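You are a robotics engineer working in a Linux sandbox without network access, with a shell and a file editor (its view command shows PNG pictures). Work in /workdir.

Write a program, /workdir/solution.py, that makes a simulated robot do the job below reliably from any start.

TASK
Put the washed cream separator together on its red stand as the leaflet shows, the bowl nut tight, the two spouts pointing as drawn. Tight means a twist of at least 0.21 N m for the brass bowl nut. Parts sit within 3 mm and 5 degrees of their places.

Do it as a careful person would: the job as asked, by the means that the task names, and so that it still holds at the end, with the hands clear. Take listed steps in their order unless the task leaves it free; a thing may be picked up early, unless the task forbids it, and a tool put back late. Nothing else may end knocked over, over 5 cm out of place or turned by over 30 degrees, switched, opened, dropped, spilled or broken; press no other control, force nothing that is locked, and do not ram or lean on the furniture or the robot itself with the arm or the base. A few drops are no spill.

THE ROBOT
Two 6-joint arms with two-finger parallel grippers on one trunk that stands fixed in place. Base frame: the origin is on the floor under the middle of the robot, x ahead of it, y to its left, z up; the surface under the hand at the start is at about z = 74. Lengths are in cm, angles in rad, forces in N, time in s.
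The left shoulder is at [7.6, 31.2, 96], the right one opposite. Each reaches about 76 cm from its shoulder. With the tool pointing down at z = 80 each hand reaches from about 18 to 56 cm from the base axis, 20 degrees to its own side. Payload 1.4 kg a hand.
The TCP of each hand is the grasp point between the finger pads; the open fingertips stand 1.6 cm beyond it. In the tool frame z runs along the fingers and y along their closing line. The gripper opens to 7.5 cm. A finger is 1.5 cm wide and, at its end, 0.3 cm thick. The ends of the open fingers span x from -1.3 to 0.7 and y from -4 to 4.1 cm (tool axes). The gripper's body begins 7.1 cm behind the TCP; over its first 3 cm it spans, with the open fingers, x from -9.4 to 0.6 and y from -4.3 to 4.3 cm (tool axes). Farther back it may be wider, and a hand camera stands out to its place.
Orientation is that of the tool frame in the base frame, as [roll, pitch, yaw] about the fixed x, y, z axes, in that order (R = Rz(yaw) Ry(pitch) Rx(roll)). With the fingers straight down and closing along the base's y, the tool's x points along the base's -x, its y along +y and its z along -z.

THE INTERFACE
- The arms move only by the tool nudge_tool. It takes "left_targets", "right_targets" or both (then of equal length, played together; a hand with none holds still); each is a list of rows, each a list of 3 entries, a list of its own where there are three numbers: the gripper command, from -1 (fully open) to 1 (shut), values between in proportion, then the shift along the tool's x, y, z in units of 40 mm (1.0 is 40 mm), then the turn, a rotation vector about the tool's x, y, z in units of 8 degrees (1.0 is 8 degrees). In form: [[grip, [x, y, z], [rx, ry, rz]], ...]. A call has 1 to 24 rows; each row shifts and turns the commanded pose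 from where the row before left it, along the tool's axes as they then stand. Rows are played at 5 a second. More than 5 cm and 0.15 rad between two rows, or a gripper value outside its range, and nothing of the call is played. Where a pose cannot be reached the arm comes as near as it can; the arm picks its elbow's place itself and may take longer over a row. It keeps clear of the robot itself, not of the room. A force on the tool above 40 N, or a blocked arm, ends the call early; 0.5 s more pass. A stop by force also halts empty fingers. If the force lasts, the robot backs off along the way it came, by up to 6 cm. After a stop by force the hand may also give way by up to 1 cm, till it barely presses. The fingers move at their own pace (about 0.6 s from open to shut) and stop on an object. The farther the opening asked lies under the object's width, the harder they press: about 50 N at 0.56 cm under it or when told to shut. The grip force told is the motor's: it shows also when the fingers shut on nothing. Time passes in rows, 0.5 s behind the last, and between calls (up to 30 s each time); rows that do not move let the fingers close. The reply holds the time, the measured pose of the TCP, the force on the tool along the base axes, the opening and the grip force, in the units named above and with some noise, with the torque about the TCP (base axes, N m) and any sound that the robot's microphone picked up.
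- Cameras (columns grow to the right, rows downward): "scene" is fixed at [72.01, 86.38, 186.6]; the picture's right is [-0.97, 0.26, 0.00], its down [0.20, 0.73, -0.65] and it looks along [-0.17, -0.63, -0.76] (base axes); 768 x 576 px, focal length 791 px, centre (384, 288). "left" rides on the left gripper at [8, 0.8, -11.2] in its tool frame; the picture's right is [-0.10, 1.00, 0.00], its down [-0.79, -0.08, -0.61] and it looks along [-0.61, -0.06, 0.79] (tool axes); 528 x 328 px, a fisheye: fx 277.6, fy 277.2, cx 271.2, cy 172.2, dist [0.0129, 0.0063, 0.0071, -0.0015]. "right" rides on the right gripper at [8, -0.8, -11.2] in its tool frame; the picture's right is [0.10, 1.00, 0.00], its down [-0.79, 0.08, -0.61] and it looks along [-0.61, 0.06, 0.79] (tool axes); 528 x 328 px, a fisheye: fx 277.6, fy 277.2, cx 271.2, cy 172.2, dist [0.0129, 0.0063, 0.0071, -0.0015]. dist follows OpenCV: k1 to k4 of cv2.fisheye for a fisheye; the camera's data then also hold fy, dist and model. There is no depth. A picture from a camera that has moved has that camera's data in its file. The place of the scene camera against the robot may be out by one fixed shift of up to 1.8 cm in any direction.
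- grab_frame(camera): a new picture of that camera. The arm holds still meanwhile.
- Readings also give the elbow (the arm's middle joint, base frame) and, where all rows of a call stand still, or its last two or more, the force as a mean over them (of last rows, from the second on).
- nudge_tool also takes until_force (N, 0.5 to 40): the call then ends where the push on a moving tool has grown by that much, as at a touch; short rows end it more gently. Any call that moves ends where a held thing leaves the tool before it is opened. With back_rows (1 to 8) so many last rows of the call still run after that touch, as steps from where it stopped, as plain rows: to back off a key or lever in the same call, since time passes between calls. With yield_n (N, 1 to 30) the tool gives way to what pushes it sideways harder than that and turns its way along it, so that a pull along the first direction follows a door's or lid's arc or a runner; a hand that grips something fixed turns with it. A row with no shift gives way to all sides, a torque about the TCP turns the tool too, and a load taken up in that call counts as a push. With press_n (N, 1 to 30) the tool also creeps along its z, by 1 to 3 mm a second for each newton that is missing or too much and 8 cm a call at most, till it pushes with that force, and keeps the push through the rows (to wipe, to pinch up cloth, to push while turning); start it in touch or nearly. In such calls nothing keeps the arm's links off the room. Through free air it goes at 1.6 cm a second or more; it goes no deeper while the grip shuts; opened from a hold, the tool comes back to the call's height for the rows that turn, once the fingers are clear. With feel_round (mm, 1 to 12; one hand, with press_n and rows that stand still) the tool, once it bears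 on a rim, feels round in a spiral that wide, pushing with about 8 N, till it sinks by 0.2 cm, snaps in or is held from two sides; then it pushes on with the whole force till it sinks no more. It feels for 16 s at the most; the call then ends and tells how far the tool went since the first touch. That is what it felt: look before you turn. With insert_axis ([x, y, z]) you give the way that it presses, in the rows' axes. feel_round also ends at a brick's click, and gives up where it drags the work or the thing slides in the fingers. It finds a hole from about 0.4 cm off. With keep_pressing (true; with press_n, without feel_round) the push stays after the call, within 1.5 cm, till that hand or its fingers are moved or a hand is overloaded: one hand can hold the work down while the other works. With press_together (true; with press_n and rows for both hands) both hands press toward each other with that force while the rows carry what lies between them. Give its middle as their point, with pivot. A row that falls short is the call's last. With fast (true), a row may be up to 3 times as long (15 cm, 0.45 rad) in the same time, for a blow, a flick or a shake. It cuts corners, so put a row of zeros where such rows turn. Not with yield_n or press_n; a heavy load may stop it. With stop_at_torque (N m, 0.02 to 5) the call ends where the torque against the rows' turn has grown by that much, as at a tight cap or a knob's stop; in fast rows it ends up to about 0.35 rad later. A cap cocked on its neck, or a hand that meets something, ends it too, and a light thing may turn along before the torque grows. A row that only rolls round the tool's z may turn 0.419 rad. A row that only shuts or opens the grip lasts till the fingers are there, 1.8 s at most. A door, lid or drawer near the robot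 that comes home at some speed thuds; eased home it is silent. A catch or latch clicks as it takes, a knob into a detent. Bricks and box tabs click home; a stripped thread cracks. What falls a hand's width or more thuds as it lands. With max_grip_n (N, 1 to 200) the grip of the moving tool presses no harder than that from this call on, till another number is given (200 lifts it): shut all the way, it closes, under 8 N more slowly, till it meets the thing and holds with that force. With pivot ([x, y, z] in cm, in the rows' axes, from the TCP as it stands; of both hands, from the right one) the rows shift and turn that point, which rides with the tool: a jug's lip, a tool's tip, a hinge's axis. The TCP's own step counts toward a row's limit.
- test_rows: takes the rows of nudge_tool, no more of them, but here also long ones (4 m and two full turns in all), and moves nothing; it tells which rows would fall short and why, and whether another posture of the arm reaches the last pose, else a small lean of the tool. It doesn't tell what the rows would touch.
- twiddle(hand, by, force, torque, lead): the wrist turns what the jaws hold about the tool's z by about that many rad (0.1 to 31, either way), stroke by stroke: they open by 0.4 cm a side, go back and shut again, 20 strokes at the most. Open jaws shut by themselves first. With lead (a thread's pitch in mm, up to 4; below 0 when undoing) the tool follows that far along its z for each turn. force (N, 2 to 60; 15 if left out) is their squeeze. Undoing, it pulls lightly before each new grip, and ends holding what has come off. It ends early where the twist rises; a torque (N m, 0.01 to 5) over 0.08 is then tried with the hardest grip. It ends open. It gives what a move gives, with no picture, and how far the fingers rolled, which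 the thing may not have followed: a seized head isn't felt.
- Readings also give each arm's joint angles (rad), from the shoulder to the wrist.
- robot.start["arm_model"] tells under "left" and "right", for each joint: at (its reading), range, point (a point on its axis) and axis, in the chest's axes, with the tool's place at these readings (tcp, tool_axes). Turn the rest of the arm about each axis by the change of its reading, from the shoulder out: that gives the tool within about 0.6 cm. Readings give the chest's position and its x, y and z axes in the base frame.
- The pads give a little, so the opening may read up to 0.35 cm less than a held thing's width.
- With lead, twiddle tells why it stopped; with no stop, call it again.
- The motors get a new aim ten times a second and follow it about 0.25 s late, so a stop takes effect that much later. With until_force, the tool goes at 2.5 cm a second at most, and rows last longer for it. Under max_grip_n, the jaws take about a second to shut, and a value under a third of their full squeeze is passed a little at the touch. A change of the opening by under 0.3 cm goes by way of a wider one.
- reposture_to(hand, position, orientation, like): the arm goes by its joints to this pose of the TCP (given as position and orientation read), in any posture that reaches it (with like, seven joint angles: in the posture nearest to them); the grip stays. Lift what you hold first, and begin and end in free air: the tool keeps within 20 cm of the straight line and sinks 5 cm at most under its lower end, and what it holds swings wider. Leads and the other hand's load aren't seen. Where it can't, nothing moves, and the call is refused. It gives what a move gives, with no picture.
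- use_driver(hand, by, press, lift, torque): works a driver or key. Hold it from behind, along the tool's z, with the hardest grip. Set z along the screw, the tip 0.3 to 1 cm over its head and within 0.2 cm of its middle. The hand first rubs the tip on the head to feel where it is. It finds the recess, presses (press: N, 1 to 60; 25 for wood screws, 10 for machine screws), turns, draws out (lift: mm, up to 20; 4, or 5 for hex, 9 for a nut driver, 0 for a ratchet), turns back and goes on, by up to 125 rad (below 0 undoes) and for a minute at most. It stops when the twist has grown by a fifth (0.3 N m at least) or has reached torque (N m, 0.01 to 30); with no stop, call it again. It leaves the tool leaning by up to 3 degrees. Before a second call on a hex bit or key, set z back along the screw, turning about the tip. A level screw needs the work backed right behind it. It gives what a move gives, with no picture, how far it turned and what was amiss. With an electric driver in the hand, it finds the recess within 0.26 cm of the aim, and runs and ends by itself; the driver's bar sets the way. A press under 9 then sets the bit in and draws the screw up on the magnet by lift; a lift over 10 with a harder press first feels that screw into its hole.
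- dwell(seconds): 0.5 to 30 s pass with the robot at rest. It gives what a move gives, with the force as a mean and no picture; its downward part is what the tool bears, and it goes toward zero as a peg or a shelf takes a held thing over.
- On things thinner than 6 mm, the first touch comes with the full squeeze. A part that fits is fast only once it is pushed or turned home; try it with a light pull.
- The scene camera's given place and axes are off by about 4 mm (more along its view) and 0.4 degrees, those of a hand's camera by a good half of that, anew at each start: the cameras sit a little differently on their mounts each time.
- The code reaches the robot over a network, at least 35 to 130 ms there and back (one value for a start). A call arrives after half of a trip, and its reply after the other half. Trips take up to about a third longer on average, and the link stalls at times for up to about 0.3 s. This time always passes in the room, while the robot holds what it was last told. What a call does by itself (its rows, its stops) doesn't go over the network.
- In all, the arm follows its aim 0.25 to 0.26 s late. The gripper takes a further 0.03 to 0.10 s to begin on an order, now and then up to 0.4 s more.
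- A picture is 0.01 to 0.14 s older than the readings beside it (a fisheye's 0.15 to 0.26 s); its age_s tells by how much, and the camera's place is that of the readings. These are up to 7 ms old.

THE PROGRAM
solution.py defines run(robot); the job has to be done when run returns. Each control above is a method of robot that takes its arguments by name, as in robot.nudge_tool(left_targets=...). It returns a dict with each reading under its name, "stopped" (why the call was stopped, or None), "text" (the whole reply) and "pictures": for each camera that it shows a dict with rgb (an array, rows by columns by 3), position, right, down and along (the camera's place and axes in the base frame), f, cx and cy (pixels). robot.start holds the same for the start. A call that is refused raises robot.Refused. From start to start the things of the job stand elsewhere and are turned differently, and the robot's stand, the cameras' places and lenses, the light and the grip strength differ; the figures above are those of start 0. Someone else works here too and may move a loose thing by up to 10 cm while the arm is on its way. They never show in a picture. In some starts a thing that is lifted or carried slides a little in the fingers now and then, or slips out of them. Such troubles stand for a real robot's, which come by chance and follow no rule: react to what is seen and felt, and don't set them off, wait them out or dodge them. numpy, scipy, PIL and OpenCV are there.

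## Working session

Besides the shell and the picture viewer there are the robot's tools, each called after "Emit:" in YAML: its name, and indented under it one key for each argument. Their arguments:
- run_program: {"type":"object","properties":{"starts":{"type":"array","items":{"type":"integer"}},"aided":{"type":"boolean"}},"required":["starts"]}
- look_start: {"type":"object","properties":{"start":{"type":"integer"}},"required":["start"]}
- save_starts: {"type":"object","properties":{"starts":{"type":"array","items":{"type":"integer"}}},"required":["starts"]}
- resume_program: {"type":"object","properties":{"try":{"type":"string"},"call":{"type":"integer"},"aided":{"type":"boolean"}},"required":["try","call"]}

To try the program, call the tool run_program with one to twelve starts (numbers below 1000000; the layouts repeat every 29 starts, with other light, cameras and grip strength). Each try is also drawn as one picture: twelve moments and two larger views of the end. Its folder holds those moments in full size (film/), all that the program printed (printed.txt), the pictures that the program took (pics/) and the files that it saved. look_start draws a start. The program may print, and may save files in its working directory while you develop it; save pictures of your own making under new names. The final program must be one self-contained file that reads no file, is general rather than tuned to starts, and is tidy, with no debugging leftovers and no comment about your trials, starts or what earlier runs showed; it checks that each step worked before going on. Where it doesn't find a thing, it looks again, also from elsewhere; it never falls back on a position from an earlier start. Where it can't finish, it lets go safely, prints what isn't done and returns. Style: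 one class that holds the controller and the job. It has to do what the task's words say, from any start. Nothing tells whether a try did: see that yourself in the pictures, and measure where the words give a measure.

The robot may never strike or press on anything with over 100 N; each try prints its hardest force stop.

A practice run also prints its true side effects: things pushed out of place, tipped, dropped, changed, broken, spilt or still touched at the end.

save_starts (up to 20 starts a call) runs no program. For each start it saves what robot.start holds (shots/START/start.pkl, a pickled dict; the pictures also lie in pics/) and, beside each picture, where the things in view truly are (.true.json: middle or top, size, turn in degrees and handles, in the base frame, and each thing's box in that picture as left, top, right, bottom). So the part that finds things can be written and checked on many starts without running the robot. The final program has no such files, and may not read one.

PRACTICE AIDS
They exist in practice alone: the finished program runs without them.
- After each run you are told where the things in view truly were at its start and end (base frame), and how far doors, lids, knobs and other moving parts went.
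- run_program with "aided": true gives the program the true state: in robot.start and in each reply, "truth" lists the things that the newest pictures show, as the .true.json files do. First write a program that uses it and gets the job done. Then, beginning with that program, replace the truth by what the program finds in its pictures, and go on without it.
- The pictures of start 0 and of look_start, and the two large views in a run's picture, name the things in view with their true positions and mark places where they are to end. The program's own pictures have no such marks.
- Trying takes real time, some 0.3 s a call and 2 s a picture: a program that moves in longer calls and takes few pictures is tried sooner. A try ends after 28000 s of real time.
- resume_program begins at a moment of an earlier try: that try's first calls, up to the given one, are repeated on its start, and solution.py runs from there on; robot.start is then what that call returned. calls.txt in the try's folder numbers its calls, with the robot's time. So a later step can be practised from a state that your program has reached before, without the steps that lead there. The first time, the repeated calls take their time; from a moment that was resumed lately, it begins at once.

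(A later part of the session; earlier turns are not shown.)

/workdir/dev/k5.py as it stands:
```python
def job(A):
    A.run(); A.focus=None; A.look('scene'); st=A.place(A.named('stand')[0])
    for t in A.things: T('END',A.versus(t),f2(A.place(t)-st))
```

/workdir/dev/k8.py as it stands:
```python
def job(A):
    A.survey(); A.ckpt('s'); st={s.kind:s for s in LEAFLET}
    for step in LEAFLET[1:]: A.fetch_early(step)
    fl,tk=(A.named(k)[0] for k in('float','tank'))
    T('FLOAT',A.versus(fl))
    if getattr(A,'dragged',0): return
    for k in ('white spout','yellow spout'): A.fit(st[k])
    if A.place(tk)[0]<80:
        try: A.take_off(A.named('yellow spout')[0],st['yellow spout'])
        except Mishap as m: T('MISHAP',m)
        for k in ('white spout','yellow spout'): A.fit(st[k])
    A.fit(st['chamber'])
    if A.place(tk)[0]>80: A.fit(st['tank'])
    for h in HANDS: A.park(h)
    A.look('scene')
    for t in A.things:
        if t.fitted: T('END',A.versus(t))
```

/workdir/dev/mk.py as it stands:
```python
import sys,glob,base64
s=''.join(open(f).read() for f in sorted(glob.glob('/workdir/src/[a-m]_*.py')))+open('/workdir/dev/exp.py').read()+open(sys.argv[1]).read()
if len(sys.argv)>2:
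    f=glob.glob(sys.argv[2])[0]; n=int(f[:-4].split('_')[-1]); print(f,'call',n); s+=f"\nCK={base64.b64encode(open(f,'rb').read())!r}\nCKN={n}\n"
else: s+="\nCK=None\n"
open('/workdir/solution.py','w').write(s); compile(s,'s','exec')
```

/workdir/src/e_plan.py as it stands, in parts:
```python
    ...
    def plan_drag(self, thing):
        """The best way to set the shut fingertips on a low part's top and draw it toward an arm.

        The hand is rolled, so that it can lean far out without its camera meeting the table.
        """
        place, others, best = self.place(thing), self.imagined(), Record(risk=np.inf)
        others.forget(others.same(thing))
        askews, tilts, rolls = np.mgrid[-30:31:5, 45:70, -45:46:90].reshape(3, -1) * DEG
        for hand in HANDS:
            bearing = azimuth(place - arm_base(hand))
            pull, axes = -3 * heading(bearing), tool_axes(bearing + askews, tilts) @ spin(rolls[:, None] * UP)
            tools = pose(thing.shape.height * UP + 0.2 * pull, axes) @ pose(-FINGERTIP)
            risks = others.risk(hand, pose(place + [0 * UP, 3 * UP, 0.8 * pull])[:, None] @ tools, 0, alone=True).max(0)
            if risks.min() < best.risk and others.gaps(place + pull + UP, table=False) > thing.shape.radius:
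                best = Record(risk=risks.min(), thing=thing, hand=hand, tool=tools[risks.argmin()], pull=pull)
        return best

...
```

Emit:
run_program:
  starts: [13,42,71]
  aided: true

```text
start 13: the program ran to its end; ended at 140 s after 70 calls; force stops 0; side effects: none; picture: runs/034_start13/film.png
truly, at the start (base frame, cm): bowl base middle [73.7, 12.0, 78.4], turned -5.0 degrees; black sealing ring middle [43.9, 8.6, 75.6], turned -90.0 degrees; disc holder middle [39.6, -0.8, 76.3], turned -168.0 degrees; silver disc middle [40.9, 44.3, 77.7], turned -83.0 degrees; silver disc middle [42.0, 36.0, 77.7], turned -83.0 degrees; silver disc middle [44.1, 19.3, 77.7], turned -83.0 degrees; silver disc middle [49.2, 45.3, 77.7], turned -83.0 degrees; silver disc middle [50.3, 37.0, 77.7], turned -83.0 degrees; silver disc middle [51.4, 28.7, 77.7], turned -83.0 degrees; brass disc middle [43.0, 27.6, 78.2], turned -83.0 degrees; bowl hood middle [63.5, 21.1, 77.0], turned 167.0 degrees; white milk spout middle [67.7, 40.3, 77.3], turned 129.0 degrees; yellow cream spout middle [43.9, -21.6, 76.0], turned 84.0 degrees; blue float chamber middle [66.0, -9.5, 75.8], turned -90.0 degrees; orange float middle [72.0, 2.0, 75.0], turned 122.0 degrees; milk tank middle [71.5, -25.5, 78.2], turned -90.0 degrees
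truly, at the end (base frame, cm): bowl base middle [73.7, 12.0, 78.4], turned -5.0 degrees; black sealing ring middle [43.9, 8.6, 75.6], turned -90.0 degrees; disc holder middle [39.6, -0.8, 76.3], turned -168.0 degrees; silver disc middle [40.9, 44.3, 77.7], turned -83.0 degrees; silver disc middle [42.0, 36.0, 77.7], turned -83.0 degrees; silver disc middle [44.1, 19.3, 77.7], turned -83.0 degrees; silver disc middle [49.2, 45.3, 77.7], turned -83.0 degrees; silver disc middle [50.3, 37.0, 77.7], turned -83.0 degrees; silver disc middle [51.4, 28.7, 77.7], turned -83.0 degrees; brass disc middle [43.0, 27.6, 78.2], turned -83.0 degrees; bowl hood middle [63.5, 21.1, 77.0], turned 167.0 degrees; white milk spout middle [67.7, 40.3, 77.3], turned 129.0 degrees; yellow cream spout middle [43.9, -21.6, 76.0], turned 84.0 degrees; blue float chamber middle [65.1, -9.9, 75.8], turned -89.0 degrees; orange float middle [70.2, 1.4, 75.0], turned 122.0 degrees; milk tank middle [71.5, -25.5, 78.2], turned -90.0 degrees
calls 70 real 128 cpu 23 MB 230

start 42: the program ran to its end; ended at 143 s after 70 calls; force stops 0; side effects: none; picture: runs/034_start42/film.png
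truly, at the start (base frame, cm): bowl base middle [73.7, 12.0, 78.4], turned -5.0 degrees; black sealing ring middle [43.9, 8.6, 75.6], turned -90.0 degrees; disc holder middle [39.6, -0.8, 76.3], turned -168.0 degrees; silver disc middle [40.9, 44.3, 77.7], turned -83.0 degrees; silver disc middle [42.0, 36.0, 77.7], turned -83.0 degrees; silver disc middle [44.1, 19.3, 77.7], turned -83.0 degrees; silver disc middle [49.2, 45.3, 77.7], turned -83.0 degrees; silver disc middle [50.3, 37.0, 77.7], turned -83.0 degrees; silver disc middle [51.4, 28.7, 77.7], turned -83.0 degrees; brass disc middle [43.0, 27.6, 78.2], turned -83.0 degrees; bowl hood middle [63.5, 21.1, 77.0], turned 167.0 degrees; white milk spout middle [67.7, 40.3, 77.3], turned 129.0 degrees; yellow cream spout middle [43.9, -21.6, 76.0], turned 84.0 degrees; blue float chamber middle [66.0, -9.5, 75.8], turned -90.0 degrees; orange float middle [72.0, 2.0, 75.0], turned 122.0 degrees; milk tank middle [71.5, -25.5, 78.2], turned -90.0 degrees
truly, at the end (base frame, cm): bowl base middle [73.7, 12.0, 78.4], turned -5.0 degrees; black sealing ring middle [43.9, 8.6, 75.6], turned -90.0 degrees; disc holder middle [39.6, -0.8, 76.3], turned -168.0 degrees; silver disc middle [40.9, 44.3, 77.7], turned -83.0 degrees; silver disc middle [42.0, 36.0, 77.7], turned -83.0 degrees; silver disc middle [44.1, 19.3, 77.7], turned -83.0 degrees; silver disc middle [49.2, 45.3, 77.7], turned -83.0 degrees; silver disc middle [50.3, 37.0, 77.7], turned -83.0 degrees; silver disc middle [51.4, 28.7, 77.7], turned -83.0 degrees; brass disc middle [43.0, 27.6, 78.2], turned -83.0 degrees; bowl hood middle [63.5, 21.1, 77.0], turned 167.0 degrees; white milk spout middle [67.7, 40.3, 77.3], turned 129.0 degrees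; yellow cream spout middle [43.9, -21.6, 76.0], turned 84.0 degrees; blue float chamber middle [66.0, -9.6, 75.8], turned -89.0 degrees; orange float middle [69.4, 1.1, 75.0], turned 122.0 degrees; milk tank middle [71.5, -25.5, 78.2], turned -90.0 degrees
calls 70 real 135 cpu 24 MB 232

start 71: the program ran to its end; ended at 142 s after 71 calls; force stops 0; side effects: none; picture: runs/034_start71/film.png
truly, at the start (base frame, cm): bowl base middle [73.7, 12.0, 78.4], turned -5.0 degrees; black sealing ring middle [43.9, 8.6, 75.6], turned -90.0 degrees; disc holder middle [39.6, -0.8, 76.3], turned -168.0 degrees; silver disc middle [40.9, 44.3, 77.7], turned -83.0 degrees; silver disc middle [42.0, 36.0, 77.7], turned -83.0 degrees; silver disc middle [44.1, 19.3, 77.7], turned -83.0 degrees; silver disc middle [49.2, 45.3, 77.7], turned -83.0 degrees; silver disc middle [50.3, 37.0, 77.7], turned -83.0 degrees; silver disc middle [51.4, 28.7, 77.7], turned -83.0 degrees; brass disc middle [43.0, 27.6, 78.2], turned -83.0 degrees; bowl hood middle [63.5, 21.1, 77.0], turned 167.0 degrees; white milk spout middle [67.7, 40.3, 77.3], turned 129.0 degrees; yellow cream spout middle [43.9, -21.6, 76.0], turned 84.0 degrees; blue float chamber middle [66.0, -9.5, 75.8], turned -90.0 degrees; orange float middle [72.0, 2.0, 75.0], turned 122.0 degrees; milk tank middle [71.5, -25.5, 78.2], turned -90.0 degrees
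truly, at the end (base frame, cm): bowl base middle [73.7, 12.0, 78.4], turned -5.0 degrees; black sealing ring middle [43.9, 8.6, 75.6], turned -90.0 degrees; disc holder middle [39.6, -0.8, 76.3], turned -168.0 degrees; silver disc middle [40.9, 44.3, 77.7], turned -83.0 degrees; silver disc middle [42.0, 36.0, 77.7], turned -83.0 degrees; silver disc middle [44.1, 19.3, 77.7], turned -83.0 degrees; silver disc middle [49.2, 45.3, 77.7], turned -83.0 degrees; silver disc middle [50.3, 37.0, 77.7], turned -83.0 degrees; silver disc middle [51.4, 28.7, 77.7], turned -83.0 degrees; brass disc middle [43.0, 27.6, 78.2], turned -83.0 degrees; bowl hood middle [63.5, 21.1, 77.0], turned 167.0 degrees; white milk spout middle [67.7, 40.3, 77.3], turned 129.0 degrees; yellow cream spout middle [43.9, -21.6, 76.0], turned 84.0 degrees; blue float chamber middle [65.9, -9.9, 75.8], turned -88.0 degrees; orange float middle [69.5, 1.0, 75.0], turned 122.0 degrees; milk tank middle [71.5, -25.5, 78.2], turned -90.0 degrees
calls 71 real 137 cpu 24 MB 231
```

```bash
cd /workdir/dev; for s in 13 42 71; do echo == $s; sed -n '/PLAN float/,$p' ../runs/034_start$s/trace.txt | grep -v "route risk\|settle" | cut -c1-170 | head -48; done
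```

```text
== 13
PLAN float right cost 24.62 tilt 60 askew 4 floor 0.8 (-0.8 -0.0 2.1) 0.1s
20 LOOK scene ok 19 lost []
RELAY float 10 cost 25.8 (36 5 74) 2s
DRAG right risk 1.17 tilt 61
23   r travel (70.6 1.3 80.1) miss (-0.05 -0.10 -0.37) (-0.4 0.2 -0.3) F(-7 -2 2) Tz0.05/-0.04 w0.0 g38.4 
24 LOOK right ok 4 lost [] True 0.63 float(72.10 2.42 74.00) TRUE(-0.10 -0.42 -0.00) tilt0
26   r drag (70.6 1.3 76.3) miss (-0.34 -0.14 -0.86) (-0.4 1.6 -0.0) F(-1 -1 3) Tz0.07/0.0 w0.0 g38.3 
27   r drag (67.9 -0.0 76.3) miss (-0.65 -0.30 -0.97) (-1.3 2.8 0.2) F(6 2 0) Tz-0.05/-0.03 w0.0 g38.7 
28   r drag (67.9 -0.0 80.6) miss (0.03 -0.10 0.26) (-0.2 -0.1 0.1) F(1 0 -2) Tz-0.03/0.01 w0.0 g38.3 
29 LOOK right ok 4 lost [] True 0.66 float(71.94 2.26 74.00) TRUE(-0.34 -0.36 -0.00) tilt0
PLAN float right cost 22.43 tilt 60 askew 4 floor 0.8 (-0.8 -0.0 2.1) 0.1s
30 LOOK scene ok 19 lost [] True 0.73 float(71.93 2.26 74.00) TRUE(-0.33 -0.36 -0.00) tilt0
RELAY float 10 cost 25.7 (36 5 74) 1s
DRAG right risk 1.10 tilt 63
31   r travel (70.5 1.0 80.0) miss (-0.05 -0.14 -0.28) (-0.2 -0.0 0.3) F(-8 -4 2) Tz-0.06/-0.02 w0.0 g38.2 
32 LOOK right ok 4 lost [] True 0.65 float(71.90 2.28 74.00) TRUE(-0.30 -0.38 0.00) tilt0
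34   r drag (70.5 1.1 76.2) miss (-0.34 -0.28 -0.84) (-0.4 1.7 -0.4) F(0 -0 3) Tz0.01/-0.01 w0.0 g37.9 
35   r drag (67.8 -0.3 76.2) miss (-0.57 -0.35 -0.85) (-1.1 2.5 -0.0) F(8 3 -0) Tz-0.07/-0.02 w0.0 g38.5 
36   r drag (67.8 -0.3 80.5) miss (0.00 -0.04 0.25) (-0.2 0.2 0.0) F(-0 1 -2) Tz0.0/0.0 w0.0 g38.3 
37 LOOK right ok 4 lost [] True 0.60 float(70.26 1.71 74.00) TRUE(-0.36 -0.41 -0.00) tilt0
PLAN float right cost 10.78 tilt 58 askew 4 floor 0.8 (-0.8 -0.0 2.1) 0.1s
38 LOOK scene ok 18 lost [] True 0.71 float(70.22 1.71 74.00) TRUE(-0.32 -0.41 -0.00) tilt0
RELAY float 10 cost 18.0 (36 5 74) 1s
DRAG right risk 0.81 tilt 56
39   r travel (68.8 0.6 80.2) miss (-0.02 -0.08 -0.32) (-0.0 0.4 -0.3) F(-6 -3 2) Tz0.03/0.01 w0.0 g37.8 
40 LOOK right ok 3 lost ['chamber0.23'] True 0.67 float(70.19 1.71 74.01) TRUE(-0.29 -0.41 -0.01) tilt0
42   r drag (68.8 0.6 76.4) miss (-0.46 -0.31 -0.84) (-1.0 1.4 0.2) F(-6 -3 4) Tz0.06/-0.03 w0.0 g38.6 
43   r drag (66.1 -0.7 76.4) miss (-0.07 -0.24 0.19) (-0.6 0.3 0.4) F(5 1 -3) Tz0.06/0.0 w0.0 g38.6 
44   r drag (66.1 -0.7 80.7) miss (0.04 -0.11 0.27) (-0.3 0.2 0.1) F(3 1 -2) Tz-0.01/0.04 w0.0 g38.4 
45 LOOK right ok 3 lost ['chamber0.27'] True 0.68 float(70.30 1.71 74.01) TRUE(-0.30 -0.41 -0.01) tilt0
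PLAN float right cost 11.10 tilt 58 askew 4 floor 0.8 (-0.8 -0.0 2.1) 0.1s
46 LOOK scene ok 17 lost ['chamber0.23'] True 0.72 float(70.28 1.70 74.01) TRUE(-0.28 -0.40 -0.01) tilt0
RELAY float 10 cost 19.1 (36 5 74) 1s
DRAG right risk 0.83 tilt 57
47   r travel (68.9 0.6 80.2) miss (-0.07 -0.11 -0.18) (-0.2 0.2 0.0) F(-6 -2 1) Tz-0.02/0.03 w0.0 g38.1 
48 LOOK right ok 3 lost ['chamber0.25'] True 0.69 float(70.25 1.68 74.01) TRUE(-0.25 -0.38 -0.01) tilt0
51   r drag (68.8 0.6 76.4) miss (-0.54 -0.26 -0.80) (-0.5 1.7 -0.2) F(-6 -2 5) Tz0.01/-0.01 w0.0 g38.3 
52   r drag (66.2 -0.7 76.4) miss (-0.18 -0.14 0.23) (-0.1 0.5 -0.1) F(6 4 -4) Tz0.01/0.03 w0.0 g38.5 
53   r drag (66.2 -0.7 80.7) miss (-0.09 -0.07 0.18) (0.1 0.2 -0.1) F(3 2 -3) Tz0.01/0.03 w0.0 g38.3 
54 LOOK right ok 3 lost ['chamber0.24'] True 0.69 float(70.26 1.60 74.01) TRUE(-0.26 -0.30 -0.01) tilt0
PLAN float right cost 11.35 tilt 58 askew 4 floor 0.8 (-0.8 -0.0 2.1) 0.1s
55 LOOK scene ok 17 lost ['chamber0.23'] True 0.72 float(70.28 1.60 74.01) TRUE(-0.28 -0.30 -0.01) tilt0
RELAY float 10 cost 19.7 (36 5 74) 1s
DRAG right risk 0.80 tilt 57
56   r travel (68.9 0.5 80.2) miss (-0.15 -0.10 -0.31) (-0.1 0.4 -0.2) F(-9 -2 3) Tz-0.02/-0.02 w0.0 g38.5 
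57 LOOK right ok 3 lost ['chamber0.25'] True 0.67 float(70.24 1.57 74.01) TRUE(-0.24 -0.27 -0.01) tilt0
59   r drag (68.8 0.5 76.4) miss (-0.49 -0.26 -0.79) (-1.0 1.3 0.2) F(-6 -3 4) Tz0.02/0.03 w0.0 g39.0 
60   r drag (66.1 -0.8 76.4) miss (-0.16 -0.17 0.19) (-0.7 0.4 0.3) F(6 3 -2) Tz0.0/0.0 w0.0 g37.9 
== 42
PLAN float right cost 24.20 tilt 60 askew 4 floor 0.8 (-0.8 -0.0 2.1) 0.1s
20 LOOK scene ok 19 lost []
RELAY float 10 cost 24.3 (36 -11 74) 1s
DRAG right risk 1.17 tilt 63
23   r travel (70.5 1.2 80.0) miss (-0.07 -0.05 -0.27) (-0.1 0.0 -0.4) F(-8 -3 2) Tz0.03/0.02 w0.01 g34.7 
24 LOOK right ok 4 lost [] True 0.65 float(72.00 2.48 74.00) TRUE(0.00 -0.48 -0.00) tilt0
26   r drag (70.6 1.3 76.2) miss (-0.32 -0.17 -0.78) (-0.6 2.0 0.2) F(-6 -3 4) Tz0.01/0.01 w0.01 g34.9 
27   r drag (67.9 -0.1 76.2) miss (-0.55 -0.23 -0.88) (-1.0 2.8 0.4) F(8 3 -0) Tz-0.02/-0.01 w0.01 g34.6 
28   r drag (67.9 -0.1 80.5) miss (-0.18 0.08 0.33) (-0.1 0.3 0.2) F(2 1 -2) Tz-0.06/0.01 w0.01 g34.8 
29 LOOK right ok 4 lost [] True 0.67 float(69.74 1.58 74.01) TRUE(-0.44 -0.58 -0.01) tilt0
PLAN float right cost 7.65 tilt 55 askew 4 floor 0.8 (-0.8 -0.0 2.2) 0.1s
30 LOOK scene ok 19 lost [] True 0.65 float(69.72 1.62 74.00) TRUE(-0.42 -0.62 -0.00) tilt0
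RELAY float 10 cost 9.7 (36 6 74) 1s
DRAG right risk 0.57 tilt 54
31   r travel (68.3 0.6 80.2) miss (-0.02 -0.15 -0.26) (-0.2 0.4 -0.6) F(-8 -3 2) Tz0.03/-0.01 w0.01 g35.3 
32 LOOK right ok 4 lost [] True 0.68 float(69.41 1.73 74.00) TRUE(-0.11 -0.73 0.00) tilt0
34   r drag (68.0 0.7 76.4) miss (-0.55 -0.08 -0.71) (-0.6 1.5 0.4) F(-6 -3 4) Tz-0.02/0.03 w0.01 g35.2 
35   r drag (65.3 -0.6 76.4) miss (-0.17 -0.03 0.29) (-0.2 0.1 0.4) F(6 3 -3) Tz-0.01/0.0 w0.01 g34.8 
36   r drag (65.3 -0.6 80.7) miss (-0.21 -0.07 0.34) (-0.1 -0.2 0.3) F(-0 0 -2) Tz-0.01/0.02 w0.01 g35.3 
37 LOOK right ok 4 lost [] True 0.71 float(69.53 1.84 73.99) TRUE(-0.23 -0.84 0.01) tilt0
PLAN float right cost 7.66 tilt 55 askew 3 floor 0.8 (-0.8 -0.0 2.2) 0.1s
38 LOOK scene ok 18 lost [] True 0.69 float(69.52 1.84 74.00) TRUE(-0.22 -0.84 0.00) tilt0
RELAY float 10 cost 8.7 (44 -7 74) 1s
DRAG right risk 0.56 tilt 54
39   r travel (68.1 0.8 80.2) miss (-0.19 -0.11 -0.28) (-0.2 0.1 0.2) F(-1 -1 0) Tz-0.04/0.01 w0.01 g35.4 
40 LOOK right ok 4 lost [] True 0.69 float(69.45 1.80 73.99) TRUE(-0.15 -0.80 0.01) tilt0
42   r drag (68.0 0.8 76.4) miss (-0.35 -0.26 -0.75) (-0.3 1.1 -0.2) F(-7 -4 4) Tz0.02/-0.02 w0.01 g35.3 
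43   r drag (65.3 -0.5 76.4) miss (0.02 -0.04 0.14) (0.2 -0.2 -0.2) F(6 4 -3) Tz-0.04/0.0 w0.01 g35.0 
44   r drag (65.3 -0.5 80.7) miss (-0.16 -0.16 0.35) (0.1 0.0 -0.2) F(1 1 -4) Tz-0.01/0.0 w0.01 g35.1 
45 LOOK right ok 4 lost [] True 0.69 float(69.52 1.79 73.99) TRUE(-0.22 -0.79 0.01) tilt0
PLAN float right cost 8.05 tilt 55 askew 3 floor 0.8 (-0.8 -0.0 2.2) 0.1s
46 LOOK scene ok 18 lost [] True 0.69 float(69.50 1.79 73.99) TRUE(-0.20 -0.79 0.01) tilt0
RELAY float 10 cost 8.7 (44 -7 74) 1s
DRAG right risk 0.56 tilt 54
47   r travel (68.1 0.8 80.2) miss (-0.27 -0.10 -0.23) (0.1 0.3 -0.2) F(1 0 1) Tz0.0/0.0 w0.01 g34.7 
48 LOOK right ok 4 lost [] True 0.68 float(69.48 1.77 73.99) TRUE(-0.18 -0.77 0.01) tilt0
51   r drag (68.1 0.8 76.4) miss (-0.35 -0.06 -0.74) (-0.5 1.0 0.1) F(-5 -3 3) Tz0.02/0.03 w0.01 g35.6 
52   r drag (65.4 -0.6 76.4) miss (0.14 -0.00 0.28) (-0.2 -0.5 0.2) F(6 3 -2) Tz0.01/0.03 w0.01 g34.9 
53   r drag (65.4 -0.6 80.7) miss (-0.08 -0.09 0.22) (0.1 -0.1 0.0) F(-3 -1 -1) Tz0.01/0.02 w0.01 g35.2 
54 LOOK right ok 4 lost [] True 0.69 float(69.49 1.78 73.99) TRUE(-0.19 -0.78 0.01) tilt0
PLAN float right cost 8.10 tilt 55 askew 3 floor 0.8 (-0.8 -0.0 2.2) 0.1s
55 LOOK scene ok 18 lost [] True 0.68 float(69.47 1.78 73.99) TRUE(-0.17 -0.78 0.01) tilt0
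RELAY float 10 cost 8.3 (44 -7 74) 1s
DRAG right risk 0.57 tilt 54
56   r travel (68.1 0.8 80.2) miss (-0.05 -0.26 -0.36) (-0.1 0.2 -0.3) F(-8 -4 1) Tz0.04/-0.02 w0.01 g34.5 
57 LOOK right ok 3 lost [] True 0.68 float(69.45 1.75 73.99) TRUE(-0.15 -0.75 0.01) tilt0
59   r drag (68.0 0.7 76.4) miss (-0.60 -0.21 -0.74) (-0.9 1.7 0.0) F(0 0 4) Tz0.03/-0.02 w0.01 g35.2 
60   r drag (65.4 -0.6 76.4) miss (-0.04 -0.12 0.35) (-0.3 0.1 0.3) F(5 2 -2) Tz0.02/0.01 w0.01 g35.2 
== 71
PLAN float right cost 24.35 tilt 63 askew 14 floor 0.8 (-0.7 -0.0 2.0) 0.1s
20 LOOK scene ok 13 lost []
RELAY float 10 cost 24.9 (36 14 74) 1s
DRAG right risk 1.20 tilt 64
23   r travel (70.5 1.1 80.0) miss (-0.07 0.00 -0.18) (-0.2 0.2 -0.3) F(-8 -3 2) Tz0.0/-0.02 w0.04 g39.0 
24 LOOK right ok 3 lost [] True 0.66 float(72.00 2.29 73.99) TRUE(-0.00 -0.29 0.01) tilt0
26   r drag (70.5 1.1 76.2) miss (-0.42 -0.16 -0.78) (-0.7 1.6 0.1) F(-7 -2 5) Tz0.01/-0.01 w0.04 g38.4 
27   r drag (67.9 -0.3 76.2) miss (-0.59 -0.18 -0.88) (-1.1 2.3 0.3) F(7 3 -0) Tz-0.03/0.01 w0.04 g38.8 
28   r drag (67.9 -0.3 80.5) miss (0.08 -0.02 0.13) (-0.1 -0.4 0.0) F(2 2 -3) Tz-0.01/-0.04 w0.04 g38.6 
29 LOOK right ok 4 lost [] True 0.67 float(69.36 1.07 73.99) TRUE(-0.06 -0.17 0.01) tilt0
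PLAN float right cost 9.31 tilt 55 askew 4 floor 0.8 (-0.8 -0.0 2.2) 0.1s
30 LOOK scene ok 12 lost [] None - float(69.37 1.08 73.99) TRUE(-0.07 -0.18 0.01) tilt0
RELAY float 10 cost 12.8 (36 -11 74) 1s
DRAG right risk 0.62 tilt 54
31   r travel (67.9 0.1 80.2) miss (-0.03 -0.05 -0.25) (-0.1 0.2 -0.6) F(0 0 2) Tz0.01/-0.06 w0.04 g39.0 
32 LOOK right ok 4 lost [] True 0.67 float(69.33 1.23 73.98) TRUE(-0.03 -0.33 0.02) tilt0
34   r drag (67.9 0.2 76.4) miss (-0.49 -0.11 -0.70) (-0.8 1.4 0.4) F(-6 -3 5) Tz-0.01/-0.04 w0.04 g38.7 
35   r drag (65.2 -1.1 76.4) miss (-0.17 -0.13 0.20) (-0.5 0.2 0.3) F(6 3 -3) Tz-0.01/0.0 w0.04 g38.8 
36   r drag (65.2 -1.1 80.7) miss (-0.03 -0.06 0.35) (0.1 -0.1 0.1) F(2 2 -2) Tz0.01/0.0 w0.04 g38.5 
37 LOOK right ok 5 lost [] True 0.70 float(69.47 1.30 73.98) TRUE(-0.17 -0.30 0.02) tilt0
PLAN float right cost 9.42 tilt 55 askew 4 floor 0.8 (-0.8 -0.0 2.2) 0.1s
38 LOOK scene ok 12 lost [] None - float(69.48 1.30 73.98) TRUE(-0.18 -0.30 0.02) tilt0
RELAY float 10 cost 12.7 (36 -11 74) 1s
DRAG right risk 0.63 tilt 54
39   r travel (68.1 0.3 80.2) miss (-0.11 -0.17 -0.30) (-0.1 0.1 -0.1) F(-1 -1 1) Tz-0.05/-0.01 w0.04 g39.1 
40 LOOK right ok 4 lost [] True 0.65 float(69.48 1.31 73.98) TRUE(-0.18 -0.31 0.02) tilt0
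43   r drag (68.1 0.3 76.4) miss (-0.48 -0.12 -0.72) (-0.7 1.4 0.0) F(-1 1 4) Tz0.01/-0.01 w0.04 g38.8 
44   r drag (65.4 -1.0 76.4) miss (-0.11 -0.06 0.20) (-0.3 0.2 0.2) F(6 3 -4) Tz-0.02/0.0 w0.04 g37.9 
45   r drag (65.4 -1.0 80.7) miss (-0.06 -0.12 0.06) (-0.1 -0.1 0.2) F(3 1 -2) Tz0.0/0.02 w0.04 g38.5 
46 LOOK right ok 4 lost [] True 0.70 float(69.55 1.35 73.98) TRUE(-0.15 -0.35 0.02) tilt0
PLAN float right cost 9.46 tilt 55 askew 4 floor 0.8 (-0.8 -0.0 2.2) 0.1s
47 LOOK scene ok 12 lost [] None - float(69.56 1.36 73.98) TRUE(-0.16 -0.36 0.02) tilt0
RELAY float 10 cost 10.8 (36 -11 74) 1s
DRAG right risk 0.64 tilt 54
48   r travel (68.1 0.4 80.2) miss (-0.06 -0.16 -0.38) (-0.1 0.1 -0.0) F(0 -0 0) Tz-0.02/0.0 w0.04 g38.7 
49 LOOK right ok 4 lost [] True 0.65 float(69.57 1.34 73.97) TRUE(-0.17 -0.34 0.03) tilt0
52   r drag (68.1 0.4 76.4) miss (-0.35 -0.20 -0.71) (-0.8 1.2 -0.2) F(-6 -2 5) Tz0.01/-0.02 w0.04 g38.7 
53   r drag (65.5 -1.0 76.4) miss (0.10 -0.13 0.19) (-0.2 -0.0 -0.2) F(5 3 -3) Tz-0.01/0.0 w0.04 g38.6 
54   r drag (65.5 -1.0 80.7) miss (-0.04 -0.13 0.28) (-0.1 -0.2 -0.2) F(0 0 -2) Tz0.03/-0.01 w0.04 g39.0 
55 LOOK right ok 4 lost [] True 0.69 float(69.62 1.33 73.98) TRUE(-0.22 -0.33 0.02) tilt0
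PLAN float right cost 10.11 tilt 55 askew 4 floor 0.8 (-0.8 -0.0 2.2) 0.1s
56 LOOK scene ok 12 lost [] None - float(69.63 1.33 73.98) TRUE(-0.23 -0.33 0.02) tilt0
RELAY float 10 cost 10.8 (36 -11 74) 1s
DRAG right risk 0.64 tilt 54
57   r travel (68.2 0.3 80.2) miss (-0.12 -0.08 -0.29) (-0.2 -0.2 -0.2) F(1 0 1) Tz0.03/-0.03 w0.04 g38.8 
58 LOOK right ok 4 lost [] True 0.65 float(69.62 1.33 73.97) TRUE(-0.22 -0.33 0.03) tilt0
60   r drag (68.2 0.3 76.4) miss (-0.55 -0.07 -0.68) (-0.5 1.4 0.2) F(-5 -3 4) Tz-0.03/0.0 w0.04 g39.3 
61   r drag (65.5 -1.0 76.4) miss (-0.25 -0.03 0.36) (-0.1 0.3 0.3) F(7 3 -4) Tz-0.06/-0.01 w0.04 g38.9 
```

```bash
cd /workdir/dev; sed -i 's/np.mgrid\[-30:31:5, 45:70, -45:46:90\]/np.mgrid[-30:31:5, 64:70, -45:46:90]/; s/The hand is rolled, so that it can lean far out without its camera meeting the table./Only fingers that lie nearly flat take the part along; the hand is rolled to keep its camera off the table./' ../src/e_plan.py; awk 'length>120{print FILENAME": "FNR}' ../src/*.py; sed -i "s/    if getattr(A,'dragged',0): return/    if getattr(A,'dragged',0):\n        p=A.plan(fl,A.target(st['float'])); A.pick(p,2.5); A.set_down(p.hand,st['float']); return/" k8.py; python mk.py k8.py
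```

```text
(no output)
```

Emit:
run_program:
  starts: [13,42,71]
  aided: true

```text
start 13: the program ran to its end; ended at 114 s after 58 calls; force stops 0; side effects: none; picture: runs/035_start13/film.png
truly, at the start (base frame, cm): bowl base middle [73.7, 12.0, 78.4], turned -5.0 degrees; black sealing ring middle [43.9, 8.6, 75.6], turned -90.0 degrees; disc holder middle [39.6, -0.8, 76.3], turned -168.0 degrees; silver disc middle [40.9, 44.3, 77.7], turned -83.0 degrees; silver disc middle [42.0, 36.0, 77.7], turned -83.0 degrees; silver disc middle [44.1, 19.3, 77.7], turned -83.0 degrees; silver disc middle [49.2, 45.3, 77.7], turned -83.0 degrees; silver disc middle [50.3, 37.0, 77.7], turned -83.0 degrees; silver disc middle [51.4, 28.7, 77.7], turned -83.0 degrees; brass disc middle [43.0, 27.6, 78.2], turned -83.0 degrees; bowl hood middle [63.5, 21.1, 77.0], turned 167.0 degrees; white milk spout middle [67.7, 40.3, 77.3], turned 129.0 degrees; yellow cream spout middle [43.9, -21.6, 76.0], turned 84.0 degrees; blue float chamber middle [66.0, -9.5, 75.8], turned -90.0 degrees; orange float middle [72.0, 2.0, 75.0], turned 122.0 degrees; milk tank middle [71.5, -25.5, 78.2], turned -90.0 degrees
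truly, at the end (base frame, cm): bowl base middle [73.7, 12.0, 78.4], turned -5.0 degrees; black sealing ring middle [43.9, 8.6, 75.6], turned -90.0 degrees; disc holder middle [39.6, -0.8, 76.3], turned -168.0 degrees; silver disc middle [40.9, 44.3, 77.7], turned -83.0 degrees; silver disc middle [42.0, 36.0, 77.7], turned -83.0 degrees; silver disc middle [44.1, 19.3, 77.7], turned -83.0 degrees; silver disc middle [49.2, 45.3, 77.7], turned -83.0 degrees; silver disc middle [50.3, 37.0, 77.7], turned -83.0 degrees; silver disc middle [51.4, 28.7, 77.7], turned -83.0 degrees; brass disc middle [43.0, 27.6, 78.2], turned -83.0 degrees; bowl hood middle [63.5, 21.1, 77.0], turned 167.0 degrees; white milk spout middle [67.7, 40.3, 77.3], turned 129.0 degrees; yellow cream spout middle [43.9, -21.6, 76.0], turned 84.0 degrees; blue float chamber middle [64.2, -10.4, 75.8], turned -91.0 degrees; orange float middle [66.9, -0.2, 75.0], turned 122.0 degrees; milk tank middle [71.5, -25.5, 78.2], turned -90.0 degrees
           ~~~~~~^^^^^^^
  File "solution.py", line 2177, in pick
    def pick(s,p,l): s.focus=p.thing; T('PICK',p.thing.kind,'lift %.2f'%l); super().pick(p,l)
                                                                            ~~~~~~~~~~~~^^^^^
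  File "solution.py", line 1659, in pick
    raise Mishap(f"the fingers missed the {thing.kind}")
<run_path>.Mishap: the fingers missed the float

calls 58 real 90 cpu 16 MB 237

start 42: the program ran to its end; ended at 132 s after 65 calls; force stops 0; side effects: none; picture: runs/035_start42/film.png
truly, at the start (base frame, cm): bowl base middle [73.7, 12.0, 78.4], turned -5.0 degrees; black sealing ring middle [43.9, 8.6, 75.6], turned -90.0 degrees; disc holder middle [39.6, -0.8, 76.3], turned -168.0 degrees; silver disc middle [40.9, 44.3, 77.7], turned -83.0 degrees; silver disc middle [42.0, 36.0, 77.7], turned -83.0 degrees; silver disc middle [44.1, 19.3, 77.7], turned -83.0 degrees; silver disc middle [49.2, 45.3, 77.7], turned -83.0 degrees; silver disc middle [50.3, 37.0, 77.7], turned -83.0 degrees; silver disc middle [51.4, 28.7, 77.7], turned -83.0 degrees; brass disc middle [43.0, 27.6, 78.2], turned -83.0 degrees; bowl hood middle [63.5, 21.1, 77.0], turned 167.0 degrees; white milk spout middle [67.7, 40.3, 77.3], turned 129.0 degrees; yellow cream spout middle [43.9, -21.6, 76.0], turned 84.0 degrees; blue float chamber middle [66.0, -9.5, 75.8], turned -90.0 degrees; orange float middle [72.0, 2.0, 75.0], turned 122.0 degrees; milk tank middle [71.5, -25.5, 78.2], turned -90.0 degrees
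truly, at the end (base frame, cm): bowl base middle [73.7, 12.0, 78.4], turned -5.0 degrees; black sealing ring middle [43.9, 8.6, 75.6], turned -90.0 degrees; disc holder middle [39.6, -0.8, 76.3], turned -168.0 degrees; silver disc middle [40.9, 44.3, 77.7], turned -83.0 degrees; silver disc middle [42.0, 36.0, 77.7], turned -83.0 degrees; silver disc middle [44.1, 19.3, 77.7], turned -83.0 degrees; silver disc middle [49.2, 45.3, 77.7], turned -83.0 degrees; silver disc middle [50.3, 37.0, 77.7], turned -83.0 degrees; silver disc middle [51.4, 28.7, 77.7], turned -83.0 degrees; brass disc middle [43.0, 27.6, 78.2], turned -83.0 degrees; bowl hood middle [63.5, 21.1, 77.0], turned 167.0 degrees; white milk spout middle [67.7, 40.3, 77.3], turned 129.0 degrees; yellow cream spout middle [43.9, -21.6, 76.0], turned 84.0 degrees; blue float chamber middle [64.1, -10.4, 75.8], turned -86.0 degrees; orange float middle [36.3, -56.3, 75.0], turned 52.0 degrees; milk tank middle [71.5, -25.5, 78.2], turned -90.0 degrees
calls 65 real 108 cpu 19 MB 230

start 71: the program ran to its end; ended at 123 s after 60 calls; force stops 0; side effects: none; picture: runs/035_start71/film.png
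truly, at the start (base frame, cm): bowl base middle [73.7, 12.0, 78.4], turned -5.0 degrees; black sealing ring middle [43.9, 8.6, 75.6], turned -90.0 degrees; disc holder middle [39.6, -0.8, 76.3], turned -168.0 degrees; silver disc middle [40.9, 44.3, 77.7], turned -83.0 degrees; silver disc middle [42.0, 36.0, 77.7], turned -83.0 degrees; silver disc middle [44.1, 19.3, 77.7], turned -83.0 degrees; silver disc middle [49.2, 45.3, 77.7], turned -83.0 degrees; silver disc middle [50.3, 37.0, 77.7], turned -83.0 degrees; silver disc middle [51.4, 28.7, 77.7], turned -83.0 degrees; brass disc middle [43.0, 27.6, 78.2], turned -83.0 degrees; bowl hood middle [63.5, 21.1, 77.0], turned 167.0 degrees; white milk spout middle [67.7, 40.3, 77.3], turned 129.0 degrees; yellow cream spout middle [43.9, -21.6, 76.0], turned 84.0 degrees; blue float chamber middle [66.0, -9.5, 75.8], turned -90.0 degrees; orange float middle [72.0, 2.0, 75.0], turned 122.0 degrees; milk tank middle [71.5, -25.5, 78.2], turned -90.0 degrees
truly, at the end (base frame, cm): bowl base middle [73.7, 12.0, 78.4], turned -5.0 degrees; black sealing ring middle [43.9, 8.6, 75.6], turned -90.0 degrees; disc holder middle [39.6, -0.8, 76.3], turned -168.0 degrees; silver disc middle [40.9, 44.3, 77.7], turned -83.0 degrees; silver disc middle [42.0, 36.0, 77.7], turned -83.0 degrees; silver disc middle [44.1, 19.3, 77.7], turned -83.0 degrees; silver disc middle [49.2, 45.3, 77.7], turned -83.0 degrees; silver disc middle [50.3, 37.0, 77.7], turned -83.0 degrees; silver disc middle [51.4, 28.7, 77.7], turned -83.0 degrees; brass disc middle [43.0, 27.6, 78.2], turned -83.0 degrees; bowl hood middle [63.5, 21.1, 77.0], turned 167.0 degrees; white milk spout middle [67.7, 40.3, 77.3], turned 129.0 degrees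; yellow cream spout middle [43.9, -21.6, 76.0], turned 84.0 degrees; blue float chamber middle [64.9, -10.3, 75.8], turned -82.0 degrees; orange float middle [39.6, -53.4, 75.0], turned 37.0 degrees; milk tank middle [71.5, -25.5, 78.2], turned -90.0 degrees
calls 60 real 103 cpu 17 MB 273
```

```bash
cd /workdir/dev; for s in 13 42 71; do echo == $s; sed -n '/PLAN float/,$p' ../runs/035_start$s/trace.txt | grep "^PLAN\|^DRAG\|^RELAY\|^PICK\|PRINT\|shut\|LOOK scene\|LOWER" | cut -c1-130 | head -30; done
```

```text
== 13
PLAN float right cost 23.08 tilt 60 askew 5 floor 0.8 (-0.8 -0.0 2.1) 0.1s
20 LOOK scene ok 19 lost []
RELAY float 10 cost 25.1 (36 5 74) 2s
DRAG right risk 1.18 tilt 65
25 LOOK scene ok 19 lost [] True 0.74 float(72.49 1.72 74.01) TRUE(-0.49 0.28 -0.01) tilt0
PLAN float left cost 25.08 tilt 52 askew -7 floor 0.8 (-0.8 -0.0 2.2) 0.1s
31 LOOK scene ok 18 lost ['chamber0.21'] True 0.73 float(72.19 1.62 74.02) TRUE(-0.19 0.38 -0.02) tilt0
RELAY float 10 cost 27.9 (37 -11 74) 1s
DRAG right risk 1.24 tilt 64
PLAN float right cost 9.67 tilt 58 askew 4 floor 0.8 (-0.8 -0.0 2.1) 0.1s
40 LOOK scene ok 18 lost ['chamber0.23'] True 0.71 float(69.70 0.57 74.01) TRUE(-0.30 0.43 -0.01) tilt0
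RELAY float 10 cost 10.6 (36 5 74) 1s
DRAG right risk 1.40 tilt 64
PLAN float right cost 0.93 tilt 52 askew 15 floor 0.8 (-0.8 -0.0 2.2) 0.1s
PLAN tank right cost 0.12 tilt 58 askew 6 floor 6.2 (0.1 8.2 7.5) 0.0s
PLAN plug left cost 1.66 tilt 63 askew -38 floor 7.7 (-0.4 -0.0 8.9) 0.1s
PLAN float right cost 18.44 tilt 52 askew 25 floor 0.8 (-0.8 -0.0 2.2) 0.0s
PICK float lift 2.50
58 LOOK scene ok 17 lost ['chamber0.16'] None - float(67.09 -0.77 74.02) TRUE(-0.19 0.57 -0.02) tilt0
PRINT            ~~~~~~^^^^^^^
PRINT calls 58 real 90 cpu 16 MB 237
== 42
PLAN float right cost 21.33 tilt 60 askew 4 floor 0.8 (-0.8 -0.0 2.1) 0.1s
20 LOOK scene ok 19 lost []
RELAY float 10 cost 26.8 (36 5 74) 1s
DRAG right risk 1.18 tilt 65
PLAN float right cost 20.75 tilt 60 askew 4 floor 0.8 (-0.8 -0.0 2.1) 0.1s
31 LOOK scene ok 18 lost ['chamber0.20'] True 0.70 float(72.27 1.98 74.01) TRUE(-0.37 0.02 -0.01) tilt0
RELAY float 10 cost 24.6 (36 5 74) 1s
DRAG right risk 1.13 tilt 64
PLAN float right cost 6.60 tilt 55 askew 4 floor 0.8 (-0.8 -0.0 2.2) 0.1s
39 LOOK scene ok 18 lost ['chamber0.25'] True 0.67 float(69.63 0.98 74.01) TRUE(-0.33 0.02 -0.01) tilt0
RELAY float 10 cost 9.7 (36 5 74) 1s
PLAN tank right cost 0.12 tilt 61 askew 6 floor 6.2 (0.2 8.2 7.4) 0.0s
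PLAN plug left cost 1.66 tilt 63 askew -38 floor 7.7 (-0.4 -0.0 8.9) 0.1s
PLAN float right cost 8.95 tilt 55 askew 4 floor 0.8 (-0.8 -0.0 2.2) 0.0s
PICK float lift 2.50
47   r shut F(0 1 -1) Tz-0.01/-0.01 w5.09 g12.3 
50 LOOK scene ok 18 lost ['chamber0.24'] True 0.70 float(70.01 1.48 76.19) lean0.8 TRUE(-0.71 -0.38 -0.09) tilt0
LOWER float True (0, 0)
PRINT calls 65 real 108 cpu 19 MB 230
== 71
PLAN float right cost 24.60 tilt 63 askew 15 floor 0.8 (-0.7 -0.0 2.0) 0.1s
20 LOOK scene ok 13 lost []
RELAY float 10 cost 28.1 (37 13 74) 1s
DRAG right risk 1.24 tilt 64
PLAN float right cost 9.95 tilt 58 askew 5 floor 0.8 (-0.8 -0.0 2.1) 0.1s
30 LOOK scene ok 12 lost [] None - float(70.04 0.33 73.99) TRUE(-0.64 0.57 0.01) tilt0
RELAY float 10 cost 11.5 (37 -11 74) 1s
DRAG right risk 1.40 tilt 64
PLAN float right cost 1.25 tilt 55 askew 15 floor 0.8 (-0.8 -0.0 2.2) 0.1s
PLAN tank right cost 0.13 tilt 61 askew 7 floor 6.2 (0.2 8.2 7.4) 0.0s
PLAN plug left cost 1.66 tilt 63 askew -38 floor 7.7 (-0.4 -0.0 8.9) 0.1s
PLAN float right cost 21.52 tilt 58 askew 25 floor 0.8 (-0.8 -0.0 2.1) 0.0s
PICK float lift 2.50
45   r shut F(-2 -2 5) Tz0.03/-0.04 w4.89 g13.0 
48 LOOK scene ok 11 lost [] None - float(66.22 -1.32 74.25) lean3.2 TRUE(-0.72 0.22 -0.35) tilt4
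LOWER float True (0, 0)
PRINT calls 60 real 103 cpu 17 MB 273
```

```bash
cd /workdir/dev; rm -rf ../v/src_bak8; cp -r ../src ../v/src_bak8; rm -f ../runs/03[1-5]_*/log.pkl; df -h /workdir | tail -1; python mk.py k5.py
```

```text
/dev/vda        252G  2.8G   79G   4% /
```

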